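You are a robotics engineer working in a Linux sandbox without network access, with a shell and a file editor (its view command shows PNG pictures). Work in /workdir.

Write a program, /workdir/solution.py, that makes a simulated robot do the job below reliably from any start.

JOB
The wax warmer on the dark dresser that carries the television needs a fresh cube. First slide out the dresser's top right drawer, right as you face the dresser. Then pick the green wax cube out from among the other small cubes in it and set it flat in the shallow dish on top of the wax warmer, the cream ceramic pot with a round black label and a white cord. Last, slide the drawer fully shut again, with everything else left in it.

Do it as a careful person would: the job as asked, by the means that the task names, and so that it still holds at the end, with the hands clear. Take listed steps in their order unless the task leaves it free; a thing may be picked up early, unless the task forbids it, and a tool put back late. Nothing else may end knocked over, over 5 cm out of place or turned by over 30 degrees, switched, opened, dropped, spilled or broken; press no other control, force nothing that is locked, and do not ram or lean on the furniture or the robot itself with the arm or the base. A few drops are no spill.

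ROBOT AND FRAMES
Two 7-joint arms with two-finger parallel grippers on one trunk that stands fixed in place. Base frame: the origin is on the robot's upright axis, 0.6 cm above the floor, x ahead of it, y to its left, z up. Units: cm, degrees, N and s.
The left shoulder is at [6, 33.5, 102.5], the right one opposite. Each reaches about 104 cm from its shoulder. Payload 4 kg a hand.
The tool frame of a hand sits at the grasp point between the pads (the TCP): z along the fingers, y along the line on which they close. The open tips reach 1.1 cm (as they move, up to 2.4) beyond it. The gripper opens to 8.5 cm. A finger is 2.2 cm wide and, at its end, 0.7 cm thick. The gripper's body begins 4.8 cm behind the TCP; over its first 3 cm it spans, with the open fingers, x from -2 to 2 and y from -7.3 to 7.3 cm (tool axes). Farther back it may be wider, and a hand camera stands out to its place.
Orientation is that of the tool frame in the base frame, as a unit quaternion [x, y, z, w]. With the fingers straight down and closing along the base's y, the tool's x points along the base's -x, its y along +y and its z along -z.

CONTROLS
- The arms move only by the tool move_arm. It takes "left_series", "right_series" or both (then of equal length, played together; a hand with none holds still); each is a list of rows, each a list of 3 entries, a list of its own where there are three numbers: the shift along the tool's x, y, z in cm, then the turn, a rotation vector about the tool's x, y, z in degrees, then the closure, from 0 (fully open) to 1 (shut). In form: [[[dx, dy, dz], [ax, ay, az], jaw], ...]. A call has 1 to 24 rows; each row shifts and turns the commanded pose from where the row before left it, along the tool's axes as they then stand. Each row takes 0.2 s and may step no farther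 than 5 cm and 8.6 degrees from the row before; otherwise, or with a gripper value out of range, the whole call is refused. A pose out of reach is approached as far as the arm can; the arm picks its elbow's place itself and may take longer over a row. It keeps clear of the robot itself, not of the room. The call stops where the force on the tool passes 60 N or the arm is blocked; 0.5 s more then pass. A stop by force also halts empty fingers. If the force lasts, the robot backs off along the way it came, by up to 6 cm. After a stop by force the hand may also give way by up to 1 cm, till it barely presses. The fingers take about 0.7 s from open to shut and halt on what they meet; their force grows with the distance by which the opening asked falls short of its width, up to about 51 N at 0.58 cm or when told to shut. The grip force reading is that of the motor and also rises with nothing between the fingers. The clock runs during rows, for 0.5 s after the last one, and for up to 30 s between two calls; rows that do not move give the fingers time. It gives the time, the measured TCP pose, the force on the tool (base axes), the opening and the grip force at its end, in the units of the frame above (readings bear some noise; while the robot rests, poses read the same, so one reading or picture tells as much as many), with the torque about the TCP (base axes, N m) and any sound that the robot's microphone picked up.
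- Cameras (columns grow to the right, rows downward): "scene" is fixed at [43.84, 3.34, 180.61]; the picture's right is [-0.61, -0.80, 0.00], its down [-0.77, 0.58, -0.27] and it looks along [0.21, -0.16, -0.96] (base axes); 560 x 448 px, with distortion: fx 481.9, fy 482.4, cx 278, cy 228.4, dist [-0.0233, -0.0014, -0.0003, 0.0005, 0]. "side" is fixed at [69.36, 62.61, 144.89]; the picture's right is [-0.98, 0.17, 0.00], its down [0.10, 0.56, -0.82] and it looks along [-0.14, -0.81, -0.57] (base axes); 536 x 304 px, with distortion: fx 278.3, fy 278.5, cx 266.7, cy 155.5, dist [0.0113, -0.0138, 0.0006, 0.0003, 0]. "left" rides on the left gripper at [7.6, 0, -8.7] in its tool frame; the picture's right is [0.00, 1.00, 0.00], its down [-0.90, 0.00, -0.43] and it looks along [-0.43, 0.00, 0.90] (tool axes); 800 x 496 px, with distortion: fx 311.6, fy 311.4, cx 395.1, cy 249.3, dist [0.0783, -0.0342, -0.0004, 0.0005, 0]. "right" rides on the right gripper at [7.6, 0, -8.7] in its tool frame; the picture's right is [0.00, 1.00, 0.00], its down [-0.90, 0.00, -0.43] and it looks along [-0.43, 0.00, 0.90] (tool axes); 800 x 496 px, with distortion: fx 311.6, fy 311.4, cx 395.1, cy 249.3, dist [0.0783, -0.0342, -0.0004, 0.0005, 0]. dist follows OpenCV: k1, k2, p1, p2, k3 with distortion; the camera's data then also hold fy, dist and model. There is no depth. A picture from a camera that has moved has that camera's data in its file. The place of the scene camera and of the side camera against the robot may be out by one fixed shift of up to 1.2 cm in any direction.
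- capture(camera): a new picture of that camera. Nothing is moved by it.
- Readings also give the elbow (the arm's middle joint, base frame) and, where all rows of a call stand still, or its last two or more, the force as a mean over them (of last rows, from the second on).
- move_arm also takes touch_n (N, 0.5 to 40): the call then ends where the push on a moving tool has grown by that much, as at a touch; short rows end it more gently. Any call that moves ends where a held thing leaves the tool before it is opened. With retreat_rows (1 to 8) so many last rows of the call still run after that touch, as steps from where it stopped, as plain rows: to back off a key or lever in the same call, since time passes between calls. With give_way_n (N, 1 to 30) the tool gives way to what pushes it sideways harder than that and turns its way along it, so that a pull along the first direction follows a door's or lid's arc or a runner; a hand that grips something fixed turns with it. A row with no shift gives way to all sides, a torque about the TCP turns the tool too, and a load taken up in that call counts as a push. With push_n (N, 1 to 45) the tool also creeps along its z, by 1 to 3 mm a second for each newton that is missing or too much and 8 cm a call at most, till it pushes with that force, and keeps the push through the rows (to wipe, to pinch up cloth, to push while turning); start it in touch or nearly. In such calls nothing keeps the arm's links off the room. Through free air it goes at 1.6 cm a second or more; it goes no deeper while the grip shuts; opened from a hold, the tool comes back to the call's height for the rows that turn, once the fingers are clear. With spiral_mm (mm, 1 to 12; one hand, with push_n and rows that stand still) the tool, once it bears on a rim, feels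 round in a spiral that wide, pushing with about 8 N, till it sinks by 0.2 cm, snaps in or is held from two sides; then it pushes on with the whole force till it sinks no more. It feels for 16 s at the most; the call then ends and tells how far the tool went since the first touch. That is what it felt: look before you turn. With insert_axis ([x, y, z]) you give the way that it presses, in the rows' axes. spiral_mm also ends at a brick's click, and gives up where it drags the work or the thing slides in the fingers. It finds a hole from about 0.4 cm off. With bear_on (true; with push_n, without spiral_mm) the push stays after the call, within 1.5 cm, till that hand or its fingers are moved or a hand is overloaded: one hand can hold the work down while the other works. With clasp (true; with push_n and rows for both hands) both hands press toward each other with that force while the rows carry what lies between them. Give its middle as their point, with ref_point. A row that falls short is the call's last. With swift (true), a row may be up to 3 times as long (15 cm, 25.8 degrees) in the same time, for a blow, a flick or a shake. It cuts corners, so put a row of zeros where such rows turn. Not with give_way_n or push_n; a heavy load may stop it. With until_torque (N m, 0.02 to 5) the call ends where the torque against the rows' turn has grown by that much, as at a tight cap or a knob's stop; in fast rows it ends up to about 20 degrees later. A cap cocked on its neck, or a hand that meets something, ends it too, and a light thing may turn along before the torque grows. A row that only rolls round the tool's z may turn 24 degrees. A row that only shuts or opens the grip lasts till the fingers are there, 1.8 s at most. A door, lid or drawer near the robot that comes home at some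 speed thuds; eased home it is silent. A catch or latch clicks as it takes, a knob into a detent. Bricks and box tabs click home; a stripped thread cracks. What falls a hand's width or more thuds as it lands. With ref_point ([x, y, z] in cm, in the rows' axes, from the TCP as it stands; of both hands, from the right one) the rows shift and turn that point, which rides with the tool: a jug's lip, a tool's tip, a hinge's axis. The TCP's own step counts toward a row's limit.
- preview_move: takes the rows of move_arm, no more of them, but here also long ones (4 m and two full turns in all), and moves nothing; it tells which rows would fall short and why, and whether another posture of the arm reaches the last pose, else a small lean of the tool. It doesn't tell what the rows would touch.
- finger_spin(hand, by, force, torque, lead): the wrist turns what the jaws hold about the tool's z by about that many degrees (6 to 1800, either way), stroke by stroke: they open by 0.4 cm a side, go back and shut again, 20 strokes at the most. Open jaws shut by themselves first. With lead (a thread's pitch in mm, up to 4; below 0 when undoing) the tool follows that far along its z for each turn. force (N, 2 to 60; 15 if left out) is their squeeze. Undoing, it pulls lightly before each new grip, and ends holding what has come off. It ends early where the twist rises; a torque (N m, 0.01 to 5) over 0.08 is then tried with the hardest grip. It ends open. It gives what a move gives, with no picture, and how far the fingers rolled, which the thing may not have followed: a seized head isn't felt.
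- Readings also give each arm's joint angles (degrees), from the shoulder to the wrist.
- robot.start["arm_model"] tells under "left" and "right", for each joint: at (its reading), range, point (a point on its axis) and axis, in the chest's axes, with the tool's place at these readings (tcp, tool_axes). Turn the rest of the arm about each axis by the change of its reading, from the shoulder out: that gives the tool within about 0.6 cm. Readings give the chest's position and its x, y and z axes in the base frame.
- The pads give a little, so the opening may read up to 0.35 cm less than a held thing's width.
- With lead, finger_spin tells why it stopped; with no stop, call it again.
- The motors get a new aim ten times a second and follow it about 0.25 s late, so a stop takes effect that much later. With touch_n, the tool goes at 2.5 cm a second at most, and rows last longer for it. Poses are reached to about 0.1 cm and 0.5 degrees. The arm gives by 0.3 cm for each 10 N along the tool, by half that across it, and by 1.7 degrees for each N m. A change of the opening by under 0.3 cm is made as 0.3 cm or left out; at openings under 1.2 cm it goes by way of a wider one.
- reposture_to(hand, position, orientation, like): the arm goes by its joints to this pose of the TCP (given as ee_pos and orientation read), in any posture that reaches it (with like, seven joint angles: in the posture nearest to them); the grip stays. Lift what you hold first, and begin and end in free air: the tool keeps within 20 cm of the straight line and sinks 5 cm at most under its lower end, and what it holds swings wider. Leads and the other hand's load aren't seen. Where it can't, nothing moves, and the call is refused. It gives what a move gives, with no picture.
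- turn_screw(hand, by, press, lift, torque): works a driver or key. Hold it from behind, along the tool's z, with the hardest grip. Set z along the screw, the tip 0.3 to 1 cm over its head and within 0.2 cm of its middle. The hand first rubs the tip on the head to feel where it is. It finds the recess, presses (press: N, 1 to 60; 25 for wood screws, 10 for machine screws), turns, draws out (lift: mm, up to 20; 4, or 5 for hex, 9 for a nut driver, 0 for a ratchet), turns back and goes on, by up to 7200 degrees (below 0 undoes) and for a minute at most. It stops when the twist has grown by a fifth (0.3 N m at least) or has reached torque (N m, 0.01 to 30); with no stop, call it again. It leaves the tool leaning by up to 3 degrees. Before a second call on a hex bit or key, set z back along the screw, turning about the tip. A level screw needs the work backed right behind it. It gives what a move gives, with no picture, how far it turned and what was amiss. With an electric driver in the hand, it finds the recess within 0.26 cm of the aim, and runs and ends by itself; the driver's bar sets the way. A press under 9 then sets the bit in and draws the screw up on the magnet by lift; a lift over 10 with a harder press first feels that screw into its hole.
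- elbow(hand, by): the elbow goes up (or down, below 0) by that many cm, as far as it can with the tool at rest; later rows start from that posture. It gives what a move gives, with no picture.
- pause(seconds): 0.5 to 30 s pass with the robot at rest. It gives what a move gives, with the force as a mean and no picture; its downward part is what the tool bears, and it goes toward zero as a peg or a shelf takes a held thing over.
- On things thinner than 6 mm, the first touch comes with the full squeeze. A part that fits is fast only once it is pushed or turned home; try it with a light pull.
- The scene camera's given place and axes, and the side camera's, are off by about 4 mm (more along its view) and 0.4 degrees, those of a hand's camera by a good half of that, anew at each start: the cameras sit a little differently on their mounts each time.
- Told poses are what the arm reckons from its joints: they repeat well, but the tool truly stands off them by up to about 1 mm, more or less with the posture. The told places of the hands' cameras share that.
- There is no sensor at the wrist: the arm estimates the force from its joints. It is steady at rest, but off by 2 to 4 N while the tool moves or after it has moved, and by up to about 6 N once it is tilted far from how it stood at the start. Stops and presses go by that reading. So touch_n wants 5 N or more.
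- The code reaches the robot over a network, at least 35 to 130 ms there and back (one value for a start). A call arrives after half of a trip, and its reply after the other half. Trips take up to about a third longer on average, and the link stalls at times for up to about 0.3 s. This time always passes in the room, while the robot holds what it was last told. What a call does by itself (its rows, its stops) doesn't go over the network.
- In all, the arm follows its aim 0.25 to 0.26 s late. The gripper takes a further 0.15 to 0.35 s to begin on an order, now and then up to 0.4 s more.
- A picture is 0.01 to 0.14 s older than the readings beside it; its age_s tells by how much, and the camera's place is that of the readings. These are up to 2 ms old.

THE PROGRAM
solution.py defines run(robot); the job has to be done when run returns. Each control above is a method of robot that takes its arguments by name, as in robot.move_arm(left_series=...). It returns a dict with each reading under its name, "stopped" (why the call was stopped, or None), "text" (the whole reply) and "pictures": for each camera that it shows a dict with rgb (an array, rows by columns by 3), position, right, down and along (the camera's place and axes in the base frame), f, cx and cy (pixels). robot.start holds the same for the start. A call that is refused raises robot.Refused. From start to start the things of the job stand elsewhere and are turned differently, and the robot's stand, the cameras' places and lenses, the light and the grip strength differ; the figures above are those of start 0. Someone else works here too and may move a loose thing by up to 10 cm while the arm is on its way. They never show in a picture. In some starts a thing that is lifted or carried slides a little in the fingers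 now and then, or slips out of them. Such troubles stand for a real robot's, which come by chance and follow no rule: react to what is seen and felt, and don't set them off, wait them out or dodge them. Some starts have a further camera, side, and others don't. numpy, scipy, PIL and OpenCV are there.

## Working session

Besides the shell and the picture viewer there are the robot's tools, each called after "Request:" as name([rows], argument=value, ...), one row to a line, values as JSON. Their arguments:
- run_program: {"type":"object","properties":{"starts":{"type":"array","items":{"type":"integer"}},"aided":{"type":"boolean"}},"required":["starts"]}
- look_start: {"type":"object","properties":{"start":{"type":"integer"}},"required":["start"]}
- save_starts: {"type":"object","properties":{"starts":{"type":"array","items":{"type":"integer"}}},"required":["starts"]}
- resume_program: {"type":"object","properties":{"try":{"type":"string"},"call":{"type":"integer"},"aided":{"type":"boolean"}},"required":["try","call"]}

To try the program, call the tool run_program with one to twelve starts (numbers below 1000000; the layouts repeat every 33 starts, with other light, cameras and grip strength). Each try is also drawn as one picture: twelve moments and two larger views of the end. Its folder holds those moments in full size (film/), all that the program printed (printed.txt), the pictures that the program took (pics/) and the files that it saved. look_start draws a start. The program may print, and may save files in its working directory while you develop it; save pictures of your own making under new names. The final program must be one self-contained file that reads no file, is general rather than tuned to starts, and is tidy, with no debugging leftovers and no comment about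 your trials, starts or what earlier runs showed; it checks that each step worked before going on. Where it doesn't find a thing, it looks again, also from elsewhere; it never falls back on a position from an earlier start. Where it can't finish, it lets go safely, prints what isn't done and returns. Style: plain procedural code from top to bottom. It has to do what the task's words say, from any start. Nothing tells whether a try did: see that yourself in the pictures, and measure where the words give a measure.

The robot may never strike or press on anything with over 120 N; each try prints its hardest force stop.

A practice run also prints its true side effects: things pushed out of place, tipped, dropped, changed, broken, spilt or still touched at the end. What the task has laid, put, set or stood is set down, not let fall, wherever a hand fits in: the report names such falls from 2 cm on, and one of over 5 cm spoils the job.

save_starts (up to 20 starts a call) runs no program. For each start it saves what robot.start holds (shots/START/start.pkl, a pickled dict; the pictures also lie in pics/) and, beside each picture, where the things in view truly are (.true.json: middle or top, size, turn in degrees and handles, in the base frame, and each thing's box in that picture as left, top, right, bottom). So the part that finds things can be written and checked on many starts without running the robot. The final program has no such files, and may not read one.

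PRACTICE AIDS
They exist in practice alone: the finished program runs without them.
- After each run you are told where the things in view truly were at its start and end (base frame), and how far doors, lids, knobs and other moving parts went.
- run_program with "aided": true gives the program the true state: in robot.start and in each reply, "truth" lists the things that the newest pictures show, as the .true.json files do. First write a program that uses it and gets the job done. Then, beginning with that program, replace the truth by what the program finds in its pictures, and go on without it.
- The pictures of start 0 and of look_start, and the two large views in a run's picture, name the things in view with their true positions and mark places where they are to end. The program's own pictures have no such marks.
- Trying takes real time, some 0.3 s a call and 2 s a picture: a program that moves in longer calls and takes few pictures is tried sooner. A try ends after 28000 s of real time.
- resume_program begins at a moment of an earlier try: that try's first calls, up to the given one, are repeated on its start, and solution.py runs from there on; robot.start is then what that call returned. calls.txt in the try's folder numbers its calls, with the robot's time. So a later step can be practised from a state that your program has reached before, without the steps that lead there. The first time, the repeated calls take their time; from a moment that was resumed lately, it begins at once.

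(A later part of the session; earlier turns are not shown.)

Request:
run_program(starts=[57,58,66,67,68,69,70,71,72,73,74,75])

```text
start 57: the program ran to its end; ended at 294 s after 134 calls; force stops 0; side effects: none; picture: runs/027_start57/film.png
truly, at the start (base frame, cm): top right dresser drawer middle [91.0, 4.1, 66.9], slid to 0.0 (shut 0.0, open 28.9); wax warmer dish top [66.7, -15.5, 102.1], turned -119.0 degrees; wax warmer middle [65.5, -17.7, 96.9], turned -119.0 degrees; wax warmer switch middle [67.6, -9.6, 93.9], turned to -12.0 degrees (shut -12.0, open 12.0)
truly, at the end (base frame, cm): top right dresser drawer middle [91.0, 4.1, 66.9], slid to -0.0 (shut 0.0, open 28.9); wax cube middle [67.1, -15.3, 103.0], turned 60.0 degrees; wax warmer dish top [66.7, -15.5, 102.1], turned -119.0 degrees; trinket dish middle [113.1, 44.1, 90.8], turned -131.0 degrees
truly, parts that move: top right dresser drawer slides from 0 (shut) to 289 (open) mm: 0 at the start, 0 to 288.5 on the way, -0 at the end; wax warmer switch turns from -12 (shut) to 12 (open) degrees: -12 at the start, -12 to -12 on the way, -12 at the end; middle right dresser drawer slides from 0 (shut) to 289 (open) mm: 0 at the start, 0 to 0 on the way, 0 at the end; television power button slides from 0 (shut) to 2 (open) mm: -0 at the start, -0 to -0 on the way, -0 at the end
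The green cube lies in the dish.
The drawer is shut.

start 58: the program ran to its end; ended at 185 s after 91 calls; force stops 0; side effects: none; picture: runs/027_start58/film.png
truly, at the start (base frame, cm): top right dresser drawer middle [85.7, -11.7, 65.2], slid to 4.14 (shut 0.0, open 28.9); wax cube middle [76.2, -25.9, 59.6], turned 29.0 degrees; wax warmer dish top [60.6, -29.6, 100.4], turned -130.0 degrees; wax warmer middle [59.1, -31.5, 95.2], turned -130.0 degrees; wax warmer switch middle [62.7, -24.0, 92.2], turned to -12.0 degrees (shut -12.0, open 12.0)
truly, at the end (base frame, cm): top right dresser drawer middle [88.3, -15.0, 65.2], slid to -0.0 (shut 0.0, open 28.9); wax cube middle [60.7, -29.7, 101.2], turned 50.0 degrees; wax warmer dish top [60.6, -29.6, 100.4], turned -130.0 degrees; wax warmer middle [59.1, -31.5, 95.2], turned -130.0 degrees; trinket dish middle [117.7, 20.1, 89.1], turned -142.0 degrees; wax warmer switch middle [62.7, -24.0, 92.2], turned to -12.0 degrees (shut -12.0, open 12.0)
truly, parts that move: top right dresser drawer slides from 0 (shut) to 289 (open) mm: 41.4 at the start, -0 to 288.6 on the way, -0 at the end; wax warmer switch turns from -12 (shut) to 12 (open) degrees: -12 at the start, -12 to -12 on the way, -12 at the end; television power button slides from 0 (shut) to 2 (open) mm: -0 at the start, -0 to -0 on the way, -0 at the end; middle right dresser drawer slides from 0 (shut) to 289 (open) mm: 0 at the start, 0 to 0 on the way, 0 at the end
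The green cube lies in the dish.
The drawer is shut.

start 66: the program ran to its end; ended at 248 s after 117 calls; force stops 0; side effects: none; picture: runs/027_start66/film.png
truly, at the start (base frame, cm): top right dresser drawer middle [89.6, -13.7, 65.4], slid to 3.83 (shut 0.0, open 28.9); wax cube middle [69.4, -23.4, 59.8], turned -100.0 degrees; wax warmer dish top [65.1, -32.4, 100.5], turned -128.0 degrees; wax warmer middle [63.6, -34.3, 95.4], turned -128.0 degrees; wax warmer switch middle [67.0, -26.7, 92.4], turned to -12.0 degrees (shut -12.0, open 12.0)
truly, at the end (base frame, cm): top right dresser drawer middle [92.1, -16.6, 65.4], slid to 0.0 (shut 0.0, open 28.9); wax cube middle [65.0, -33.0, 101.4], turned 50.0 degrees; wax warmer dish top [65.1, -32.4, 100.5], turned -128.0 degrees; trinket dish middle [120.0, 19.6, 89.2], turned -140.0 degrees; wax warmer middle [63.6, -34.3, 95.4], turned -128.0 degrees; wax warmer switch middle [67.0, -26.7, 92.4], turned to -12.0 degrees (shut -12.0, open 12.0)
truly, parts that move: top right dresser drawer slides from 0 (shut) to 289 (open) mm: 38.3 at the start, -0 to 288.6 on the way, 0 at the end; wax warmer switch turns from -12 (shut) to 12 (open) degrees: -12 at the start, -12 to -12 on the way, -12 at the end; middle right dresser drawer slides from 0 (shut) to 289 (open) mm: 0 at the start, 0 to 0 on the way, 0 at the end; television power button slides from 0 (shut) to 2 (open) mm: -0 at the start, -0 to -0 on the way, -0 at the end
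Looking again: the cube slipped out
The green cube lies in the dish.
The drawer is shut.

start 67: the program ran to its end; ended at 330 s after 157 calls; force stops 0; side effects: none; picture: runs/027_start67/film.png
truly, at the start (base frame, cm): top right dresser drawer middle [88.9, 4.7, 66.4], slid to 5.37 (shut 0.0, open 28.9); wax warmer dish top [67.5, -17.4, 101.6], turned -122.0 degrees; wax warmer middle [66.2, -19.5, 96.4], turned -122.0 degrees; wax warmer switch middle [68.8, -11.6, 93.4], turned to -12.0 degrees (shut -12.0, open 12.0)
truly, at the end (base frame, cm): top right dresser drawer middle [92.8, 0.9, 66.4], slid to 0.0 (shut 0.0, open 28.9); wax cube middle [68.2, -18.2, 102.5], turned 160.0 degrees; wax warmer dish top [67.5, -17.4, 101.6], turned -122.0 degrees; trinket dish middle [116.9, 39.8, 90.4], turned -134.0 degrees
truly, parts that move: top right dresser drawer slides from 0 (shut) to 289 (open) mm: 53.7 at the start, -0 to 288.6 on the way, 0 at the end; wax warmer switch turns from -12 (shut) to 12 (open) degrees: -12 at the start, -12 to -12 on the way, -12 at the end; middle right dresser drawer slides from 0 (shut) to 289 (open) mm: 0 at the start, 0 to 0 on the way, 0 at the end; television power button slides from 0 (shut) to 2 (open) mm: -0 at the start, -0 to -0 on the way, -0 at the end
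Looking again: the cube wasn't gripped
The green cube lies in the dish.
The drawer is shut.

start 68: the program ran to its end; ended at 186 s after 91 calls; force stops 0; side effects: none; picture: runs/027_start68/film.png
truly, at the start (base frame, cm): top right dresser drawer middle [85.7, -8.3, 66.7], slid to 2.82 (shut 0.0, open 28.9); wax cube middle [72.3, -24.9, 61.1], turned -17.0 degrees; wax warmer dish top [60.7, -26.5, 101.8], turned -127.0 degrees; wax warmer middle [59.3, -28.5, 96.7], turned -127.0 degrees; wax warmer switch middle [62.5, -20.8, 93.7], turned to -12.0 degrees (shut -12.0, open 12.0); television power button middle [73.4, -27.4, 100.8], slid to -0.0 (shut 0.0, open 0.2)
truly, at the end (base frame, cm): top right dresser drawer middle [87.5, -10.4, 66.7], slid to -0.0 (shut 0.0, open 28.9); wax cube middle [60.8, -26.8, 102.7], turned 50.0 degrees; wax warmer dish top [60.7, -26.5, 101.8], turned -127.0 degrees; wax warmer middle [59.3, -28.5, 96.7], turned -127.0 degrees; trinket dish middle [115.1, 26.1, 90.5], turned -139.0 degrees; wax warmer switch middle [62.5, -20.8, 93.7], turned to -12.0 degrees (shut -12.0, open 12.0)
truly, parts that move: top right dresser drawer slides from 0 (shut) to 289 (open) mm: 28.2 at the start, -0 to 288.6 on the way, -0 at the end; wax warmer switch turns from -12 (shut) to 12 (open) degrees: -12 at the start, -12 to -12 on the way, -12 at the end; television power button slides from 0 (shut) to 2 (open) mm: -0 at the start, -0 to -0 on the way, -0 at the end; middle right dresser drawer slides from 0 (shut) to 289 (open) mm: 0 at the start, 0 to 0 on the way, 0 at the end
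The green cube lies in the dish.
The drawer is shut.

start 69: the program ran to its end; ended at 181 s after 90 calls; force stops 0; side effects: none; picture: runs/027_start69/film.png
truly, at the start (base frame, cm): top right dresser drawer middle [86.2, -13.4, 66.7], slid to 0.0 (shut 0.0, open 28.9); wax warmer dish top [58.7, -28.3, 101.9], turned -130.0 degrees; wax warmer middle [57.1, -30.2, 96.7], turned -130.0 degrees; wax warmer switch middle [60.8, -22.6, 93.7], turned to -12.0 degrees (shut -12.0, open 12.0); television power button middle [71.3, -29.8, 100.8], slid to -0.0 (shut 0.0, open 0.2)
truly, at the end (base frame, cm): top right dresser drawer middle [86.2, -13.4, 66.7], slid to -0.0 (shut 0.0, open 28.9); wax cube middle [58.8, -28.3, 102.8], turned 50.0 degrees; wax warmer dish top [58.7, -28.3, 101.9], turned -130.0 degrees; wax warmer middle [57.1, -30.2, 96.7], turned -130.0 degrees; wax warmer switch middle [60.8, -22.6, 93.7], turned to -12.0 degrees (shut -12.0, open 12.0)
truly, parts that move: top right dresser drawer slides from 0 (shut) to 289 (open) mm: 0 at the start, 0 to 288.6 on the way, -0 at the end; wax warmer switch turns from -12 (shut) to 12 (open) degrees: -12 at the start, -12 to -12 on the way, -12 at the end; television power button slides from 0 (shut) to 2 (open) mm: -0 at the start, -0 to -0 on the way, -0 at the end; middle right dresser drawer slides from 0 (shut) to 289 (open) mm: 0 at the start, 0 to 0 on the way, 0 at the end
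The green cube lies in the dish.
The drawer is shut.

start 70: the program ran to its end; ended at 191 s after 91 calls; force stops 0; side effects: none; picture: runs/027_start70/film.png
truly, at the start (base frame, cm): top right dresser drawer middle [87.1, 4.3, 66.1], slid to 2.67 (shut 0.0, open 28.9); wax warmer dish top [64.5, -16.8, 101.3], turned -120.0 degrees; wax warmer middle [63.3, -19.0, 96.1], turned -120.0 degrees; wax warmer switch middle [65.6, -10.9, 93.1], turned to -12.0 degrees (shut -12.0, open 12.0)
truly, at the end (base frame, cm): top right dresser drawer middle [89.0, 2.5, 66.1], slid to -0.0 (shut 0.0, open 28.9); wax cube middle [64.6, -17.0, 102.2], turned 70.0 degrees; wax warmer dish top [64.5, -16.8, 101.3], turned -120.0 degrees; trinket dish middle [111.7, 42.3, 90.0], turned -132.0 degrees
truly, parts that move: top right dresser drawer slides from 0 (shut) to 289 (open) mm: 26.7 at the start, -0 to 288.6 on the way, -0 at the end; wax warmer switch turns from -12 (shut) to 12 (open) degrees: -12 at the start, -12 to -12 on the way, -12 at the end; middle right dresser drawer slides from 0 (shut) to 289 (open) mm: 0 at the start, 0 to 0 on the way, 0 at the end; television power button slides from 0 (shut) to 2 (open) mm: -0 at the start, -0 to -0 on the way, -0 at the end
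The green cube lies in the dish.
The drawer is shut.

start 71: the program ran to its end; ended at 178 s after 90 calls; force stops 0; side effects: none; picture: runs/027_start71/film.png
truly, at the start (base frame, cm): top right dresser drawer middle [95.6, -4.2, 66.2], slid to 0.0 (shut 0.0, open 28.9); wax warmer dish top [70.6, -22.8, 101.4], turned -121.0 degrees; wax warmer middle [69.3, -24.9, 96.2], turned -121.0 degrees; wax warmer switch middle [71.8, -17.0, 93.2], turned to -12.0 degrees (shut -12.0, open 12.0)
truly, at the end (base frame, cm): top right dresser drawer middle [95.6, -4.2, 66.2], slid to -0.0 (shut 0.0, open 28.9); wax cube middle [70.8, -23.0, 102.3], turned -110.0 degrees; wax warmer dish top [70.6, -22.8, 101.4], turned -121.0 degrees
truly, parts that move: top right dresser drawer slides from 0 (shut) to 289 (open) mm: 0 at the start, 0 to 288.6 on the way, -0 at the end; wax warmer switch turns from -12 (shut) to 12 (open) degrees: -12 at the start, -12 to -12 on the way, -12 at the end; middle right dresser drawer slides from 0 (shut) to 289 (open) mm: 0 at the start, 0 to 0 on the way, 0 at the end; television power button slides from 0 (shut) to 2 (open) mm: -0 at the start, -0 to -0 on the way, -0 at the end
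The green cube lies in the dish.
The drawer is shut.

start 72: the program ran to its end; ended at 179 s after 90 calls; force stops 0; side effects: none; picture: runs/027_start72/film.png
truly, at the start (base frame, cm): top right dresser drawer middle [86.9, -4.0, 66.0], slid to 0.0 (shut 0.0, open 28.9); wax warmer dish top [62.1, -23.0, 101.2], turned -120.0 degrees; wax warmer middle [60.9, -25.2, 96.0], turned -120.0 degrees; wax warmer switch middle [63.3, -17.2, 93.0], turned to -12.0 degrees (shut -12.0, open 12.0)
truly, at the end (base frame, cm): top right dresser drawer middle [86.9, -4.0, 66.0], slid to -0.0 (shut 0.0, open 28.9); wax cube middle [62.6, -23.1, 102.2], turned -40.0 degrees; wax warmer dish top [62.1, -23.0, 101.2], turned -120.0 degrees; trinket dish middle [110.0, 35.5, 90.0], turned -132.0 degrees; wax warmer middle [60.9, -25.2, 96.0], turned -120.0 degrees
truly, parts that move: top right dresser drawer slides from 0 (shut) to 289 (open) mm: 0 at the start, 0 to 288.6 on the way, -0 at the end; wax warmer switch turns from -12 (shut) to 12 (open) degrees: -12 at the start, -12 to -12 on the way, -12 at the end; middle right dresser drawer slides from 0 (shut) to 289 (open) mm: 0 at the start, 0 to 0 on the way, 0 at the end; television power button slides from 0 (shut) to 2 (open) mm: -0 at the start, -0 to -0 on the way, -0 at the end
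The green cube lies in the dish.
The drawer is shut.

start 73: the program ran to its end; ended at 183 s after 91 calls; force stops 0; side effects: none; picture: runs/027_start73/film.png
truly, at the start (base frame, cm): top right dresser drawer middle [85.2, -11.5, 65.0], slid to 3.54 (shut 0.0, open 28.9); wax cube middle [66.8, -22.4, 59.5], turned -43.0 degrees; wax warmer dish top [60.4, -29.7, 100.1], turned -128.0 degrees; wax warmer middle [58.9, -31.7, 95.0], turned -128.0 degrees; wax warmer switch middle [62.3, -24.1, 92.0], turned to -12.0 degrees (shut -12.0, open 12.0); television power button middle [73.0, -30.9, 99.1], slid to -0.0 (shut 0.0, open 0.2); jar candle middle [70.6, -38.1, 93.7], turned -140.0 degrees
truly, at the end (base frame, cm): top right dresser drawer middle [87.5, -14.2, 65.0], slid to 0.0 (shut 0.0, open 28.9); wax cube middle [60.3, -30.3, 101.1], turned -120.0 degrees; wax warmer dish top [60.4, -29.7, 100.1], turned -128.0 degrees; wax warmer middle [58.9, -31.7, 95.0], turned -128.0 degrees; trinket dish middle [115.8, 21.7, 88.9], turned -140.0 degrees; wax warmer switch middle [62.3, -24.1, 92.0], turned to -12.0 degrees (shut -12.0, open 12.0)
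truly, parts that move: top right dresser drawer slides from 0 (shut) to 289 (open) mm: 35.4 at the start, -0 to 288.6 on the way, 0 at the end; wax warmer switch turns from -12 (shut) to 12 (open) degrees: -12 at the start, -12 to -12 on the way, -12 at the end; television power button slides from 0 (shut) to 2 (open) mm: -0 at the start, -0 to -0 on the way, -0 at the end; middle right dresser drawer slides from 0 (shut) to 289 (open) mm: 0 at the start, 0 to 0 on the way, 0 at the end
The green cube lies in the dish.
The drawer is shut.

start 74: the program ran to its end; ended at 184 s after 90 calls; force stops 0; side effects: none; picture: runs/027_start74/film.png
truly, at the start (base frame, cm): top right dresser drawer middle [92.1, 4.0, 65.0], slid to 2.56 (shut 0.0, open 28.9); wax warmer dish top [70.8, -18.4, 100.1], turned -116.0 degrees; wax warmer middle [69.7, -20.6, 95.0], turned -116.0 degrees; wax warmer switch middle [71.5, -12.4, 92.0], turned to -12.0 degrees (shut -12.0, open 12.0); jar candle middle [82.5, -24.5, 93.6], turned -128.0 degrees
truly, at the end (base frame, cm): top right dresser drawer middle [94.1, 2.4, 65.0], slid to -0.0 (shut 0.0, open 28.9); wax cube middle [70.8, -18.7, 101.1], turned -110.0 degrees; wax warmer dish top [70.8, -18.4, 100.1], turned -116.0 degrees; trinket dish middle [114.3, 43.4, 88.9], turned -128.0 degrees
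truly, parts that move: top right dresser drawer slides from 0 (shut) to 289 (open) mm: 25.6 at the start, -0 to 288.3 on the way, -0 at the end; wax warmer switch turns from -12 (shut) to 12 (open) degrees: -12 at the start, -12 to -12 on the way, -12 at the end; middle right dresser drawer slides from 0 (shut) to 289 (open) mm: 0 at the start, 0 to 0 on the way, 0 at the end; television power button slides from 0 (shut) to 2 (open) mm: -0 at the start, -0 to -0 on the way, -0 at the end
The green cube lies in the dish.
The drawer is shut.

start 75: the program ran to its end; ended at 185 s after 91 calls; force stops 0; side effects: none; picture: runs/027_start75/film.png
truly, at the start (base frame, cm): top right dresser drawer middle [89.6, 0.1, 66.3], slid to 0.0 (shut 0.0, open 28.9); wax warmer dish top [65.9, -20.2, 101.4], turned -117.0 degrees; wax warmer middle [64.8, -22.4, 96.3], turned -117.0 degrees; wax warmer switch middle [66.7, -14.3, 93.3], turned to -12.0 degrees (shut -12.0, open 12.0)
truly, at the end (base frame, cm): top right dresser drawer middle [89.6, 0.1, 66.3], slid to -0.0 (shut 0.0, open 28.9); wax cube middle [65.7, -20.5, 102.3], turned 70.0 degrees; wax warmer dish top [65.9, -20.2, 101.4], turned -117.0 degrees; wax warmer middle [64.8, -22.4, 96.3], turned -117.0 degrees
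truly, parts that move: top right dresser drawer slides from 0 (shut) to 289 (open) mm: 0 at the start, 0 to 288.6 on the way, -0 at the end; wax warmer switch turns from -12 (shut) to 12 (open) degrees: -12 at the start, -12 to -12 on the way, -12 at the end; middle right dresser drawer slides from 0 (shut) to 289 (open) mm: 0 at the start, 0 to 0 on the way, 0 at the end; television power button slides from 0 (shut) to 2 (open) mm: -0 at the start, -0 to -0 on the way, -0 at the end
The green cube lies in the dish.
The drawer is shut.
```

```bash
cd /workdir/runs; for s in 57 67; do echo == $s; ls 027_start$s/pics | grep png | tr '\n' ' '; echo; done; cut -c1-110 027_start67/calls.txt | sed -n 28,125p; cat ../dev/mont.py
```

```text
== 57
000_left.png 000_right.png 000_scene.png 000_side.png 012_left.png 014_left.png 016_left.png 029_left.png 036_right.png 038_right.png 044_right.png 048_right.png 060_left.png 065_left.png 089_right.png 092_right.png 096_right.png 098_right.png 108_right.png 113_right.png 123_right.png 131_right.png 135_right.png 140_right.png 143_right.png 150_left.png 163_left.png 165_left.png 167_left.png 
== 67
000_left.png 000_right.png 000_scene.png 010_left.png 012_left.png 014_left.png 027_left.png 034_right.png 038_right.png 041_right.png 044_right.png 046_right.png 058_left.png 062_left.png 087_right.png 091_right.png 094_right.png 097_right.png 103_right.png 107_right.png 116_right.png 119_right.png 122_right.png 125_right.png 131_right.png 135_right.png 145_right.png 153_right.png 157_right.png 162_right.png 166_right.png 173_left.png 185_left.png 187_left.png 189_left.png 
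28 62.4 s reposture_to
29 62.4 s capture
30 63.5 s move_arm
31 66.9 s reposture_to
32 67.0 s capture
33 70.3 s reposture_to
34 70.4 s capture
35 74.2 s reposture_to
36 74.3 s capture
37 81.5 s reposture_to
38 85.1 s reposture_to
39 96.2 s move_arm
40 99.6 s reposture_to
41 102.9 s reposture_to
42 108.3 s move_arm
43 112.1 s move_arm
44 112.2 s capture
45 113.0 s move_arm
46 116.6 s move_arm
47 117.4 s move_arm
48 117.5 s capture
49 119.1 s move_arm
50 120.2 s move_arm
51 123.0 s move_arm
52 124.4 s move_arm
53 125.8 s move_arm
54 127.1 s move_arm
55 128.5 s move_arm
56 131.3 s move_arm
57 135.4 s move_arm
58 136.8 s move_arm
59 138.4 s move_arm
60 140.4 s move_arm
61 143.3 s reposture_to
62 146.1 s reposture_to
63 148.8 s reposture_to
64 149.6 s move_arm
65 151.3 s reposture_to
66 154.4 s reposture_to
67 156.6 s reposture_to
68 156.7 s capture
69 159.8 s reposture_to
70 162.5 s reposture_to
71 162.6 s capture
72 163.7 s move_arm
73 167.5 s reposture_to
74 167.6 s capture
75 170.9 s reposture_to
76 171.0 s capture
77 174.8 s move_arm
78 176.4 s reposture_to
79 181.8 s move_arm
80 185.8 s move_arm
81 185.9 s capture
82 186.8 s move_arm
83 190.5 s move_arm
84 191.2 s move_arm
85 191.3 s capture
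86 192.1 s move_arm
87 193.9 s move_arm
88 195.9 s move_arm
89 197.2 s move_arm
90 200.1 s reposture_to
91 202.9 s reposture_to
92 202.9 s capture
93 205.6 s reposture_to
94 208.2 s reposture_to
95 208.3 s capture
96 209.3 s move_arm
97 212.0 s reposture_to
98 212.1 s capture
99 215.3 s reposture_to
100 215.4 s capture
101 219.1 s move_arm
102 222.8 s reposture_to
103 228.1 s move_arm
104 232.9 s move_arm
105 233.0 s capture
106 233.9 s move_arm
107 237.6 s move_arm
108 238.3 s move_arm
109 238.4 s capture
110 239.8 s move_arm
111 241.1 s move_arm
112 244.1 s move_arm
113 245.7 s move_arm
114 247.2 s move_arm
115 248.6 s move_arm
116 250.1 s move_arm
117 252.5 s move_arm
118 252.6 s capture
119 256.3 s move_arm
120 257.6 s move_arm
121 259.4 s move_arm
122 261.2 s move_arm
123 262.7 s move_arm
124 264.2 s reposture_to
125 264.3 s capture
import sys, cv2, numpy as np
def mont(files, out, cols, w):
    ims=[]
    for f in files:
        im=cv2.imread(f)
        if im is None: continue
        h=int(im.shape[0]*w/im.shape[1]); im=cv2.resize(im,(w,h),interpolation=cv2.INTER_AREA)
        cv2.putText(im,f[-28:],(3,12),0,0.4,(0,255,255),1)
        ims.append(im)
    H=max(i.shape[0] for i in ims)
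    ims=[cv2.copyMakeBorder(i,0,H-i.shape[0],0,0,0) for i in ims]
    while len(ims)%cols: ims.append(np.zeros_like(ims[0]))
    cv2.imwrite(out,np.vstack([np.hstack(ims[i:i+cols]) for i in range(0,len(ims),cols)]))
if __name__=='__main__':
    mont(sys.argv[4:],sys.argv[1],int(sys.argv[2]),int(sys.argv[3]))
```

View /workdir/runs/027_start67/film.png

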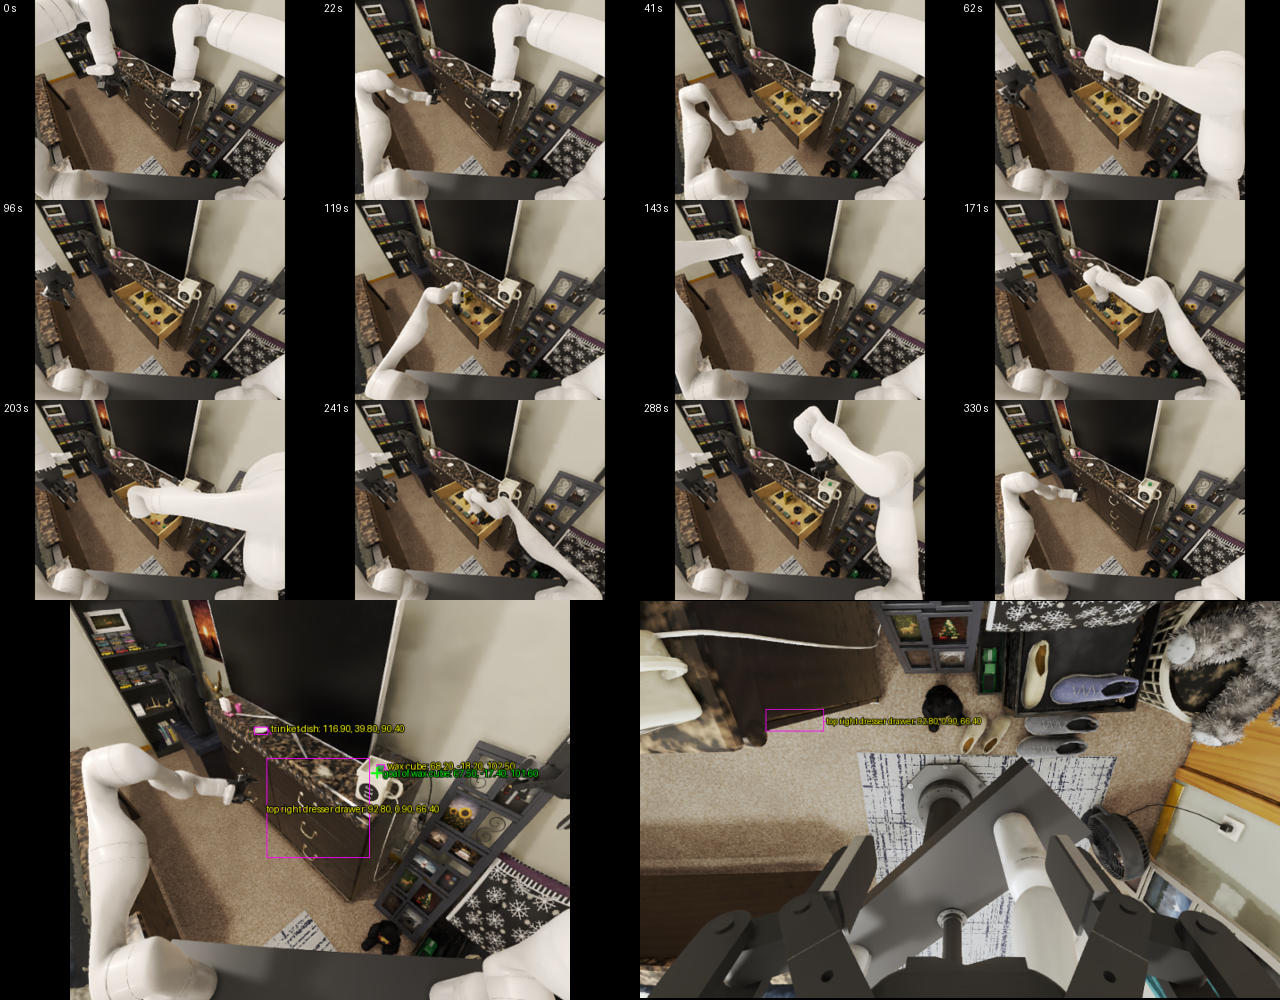

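```bash
cd /workdir/runs/027_start67/pics; python3 ../../../dev/mont.py /tmp/a.png 3 560 046_right.png 058_left.png 062_left.png 097_right.png 103_right.png 107_right.png 125_right.png 131_right.png 135_right.png
```

```text
(no output)
```

View /tmp/a.png

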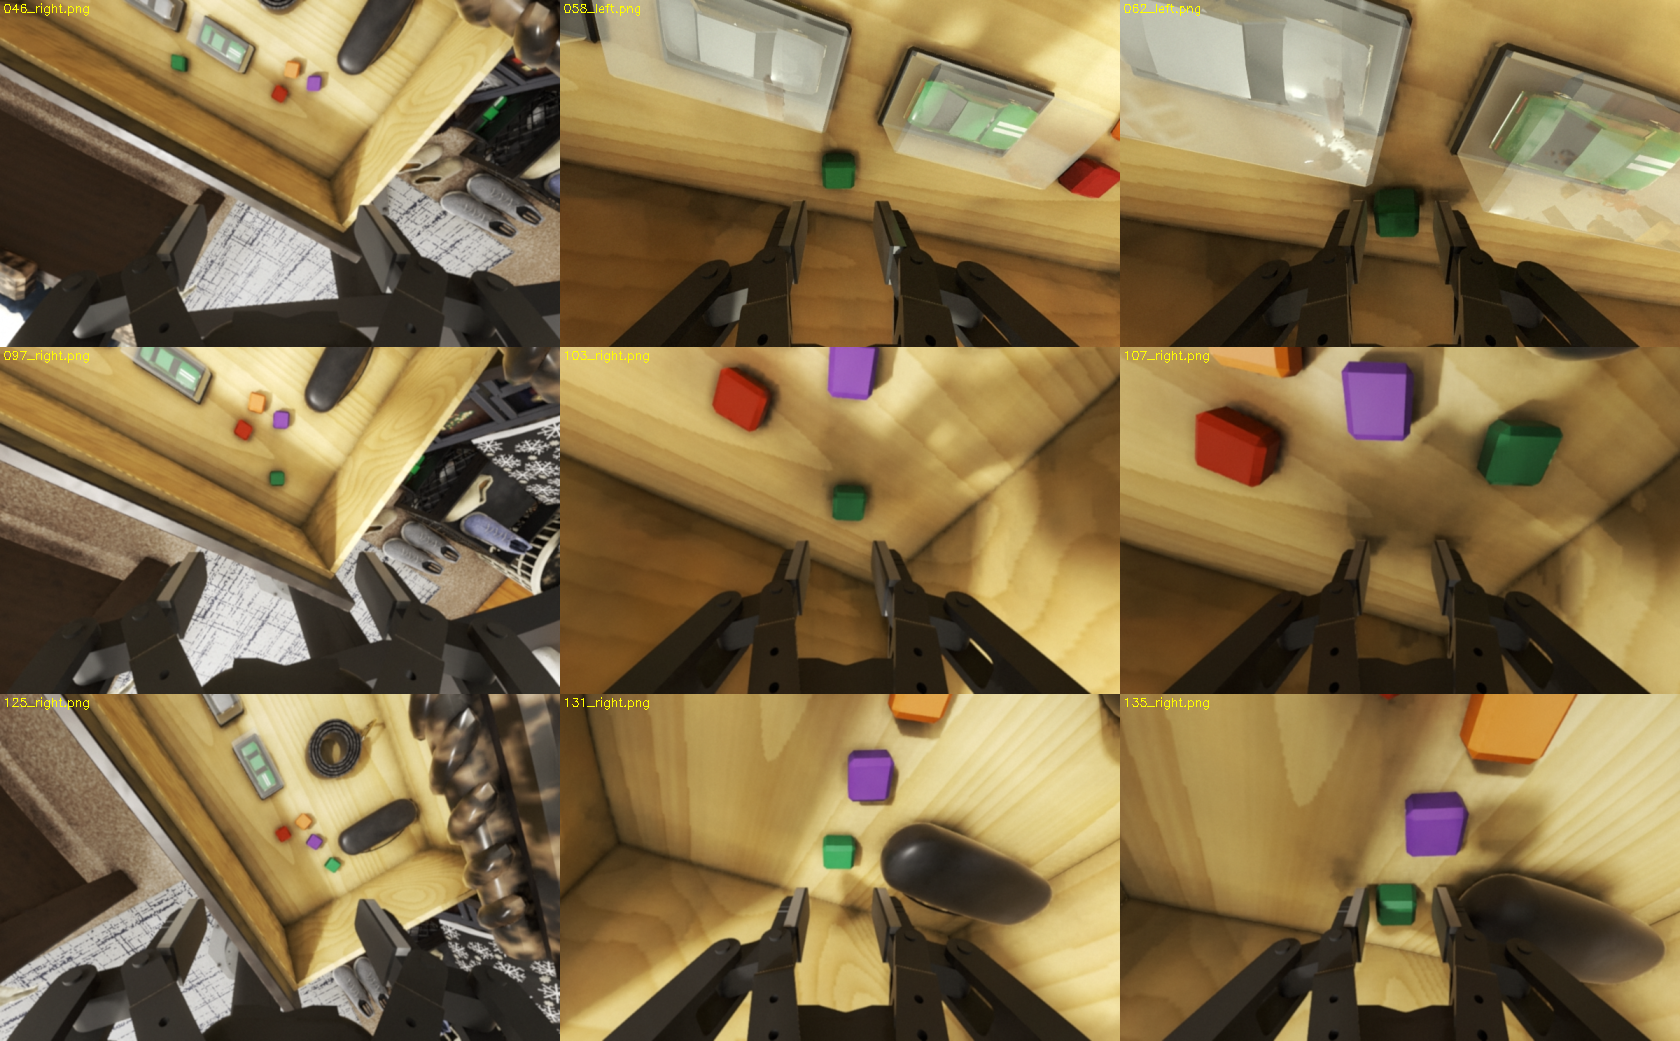

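```bash
cd /workdir/runs/027_start66; ls pics | grep png | tr '\n' ' '; cut -c1-60 calls.txt | sed -n 30,66p | tr '\n' ';'; cd pics; python3 ../../../dev/mont.py /tmp/a.png 4 420 $(ls *_right.png | sed -n 4,19p)
```

```text
000_left.png 000_right.png 000_scene.png 000_side.png 010_left.png 012_left.png 014_left.png 027_left.png 035_right.png 038_right.png 042_right.png 044_right.png 053_right.png 058_right.png 070_right.png 073_right.png 076_right.png 079_right.png 087_right.png 091_right.png 102_right.png 110_right.png 113_right.png 119_right.png 122_right.png 130_left.png 142_left.png 145_left.png 147_left.png 30 66.1 s move_arm;31 70.0 s reposture_to;32 70.1 s capture;33 73.0 s reposture_to;34 73.1 s capture;35 76.7 s move_arm;36 79.6 s reposture_to;37 82.6 s reposture_to;38 88.0 s move_arm;39 92.0 s move_arm;40 92.0 s capture;41 93.0 s move_arm;42 96.6 s move_arm;43 97.4 s move_arm;44 97.5 s capture;45 98.9 s move_arm;46 100.1 s move_arm;47 101.9 s move_arm;48 103.3 s move_arm;49 104.9 s move_arm;50 108.6 s reposture_to;51 112.1 s reposture_to;52 115.7 s reposture_to;53 115.7 s capture;54 120.1 s reposture_to;55 120.2 s capture;56 121.3 s move_arm;57 125.2 s reposture_to;58 125.3 s capture;59 128.2 s reposture_to;60 128.3 s capture;61 131.9 s move_arm;62 134.8 s reposture_to;63 137.7 s reposture_to;64 143.1 s move_arm;65 146.9 s move_arm;66 147.0 s capture;
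```

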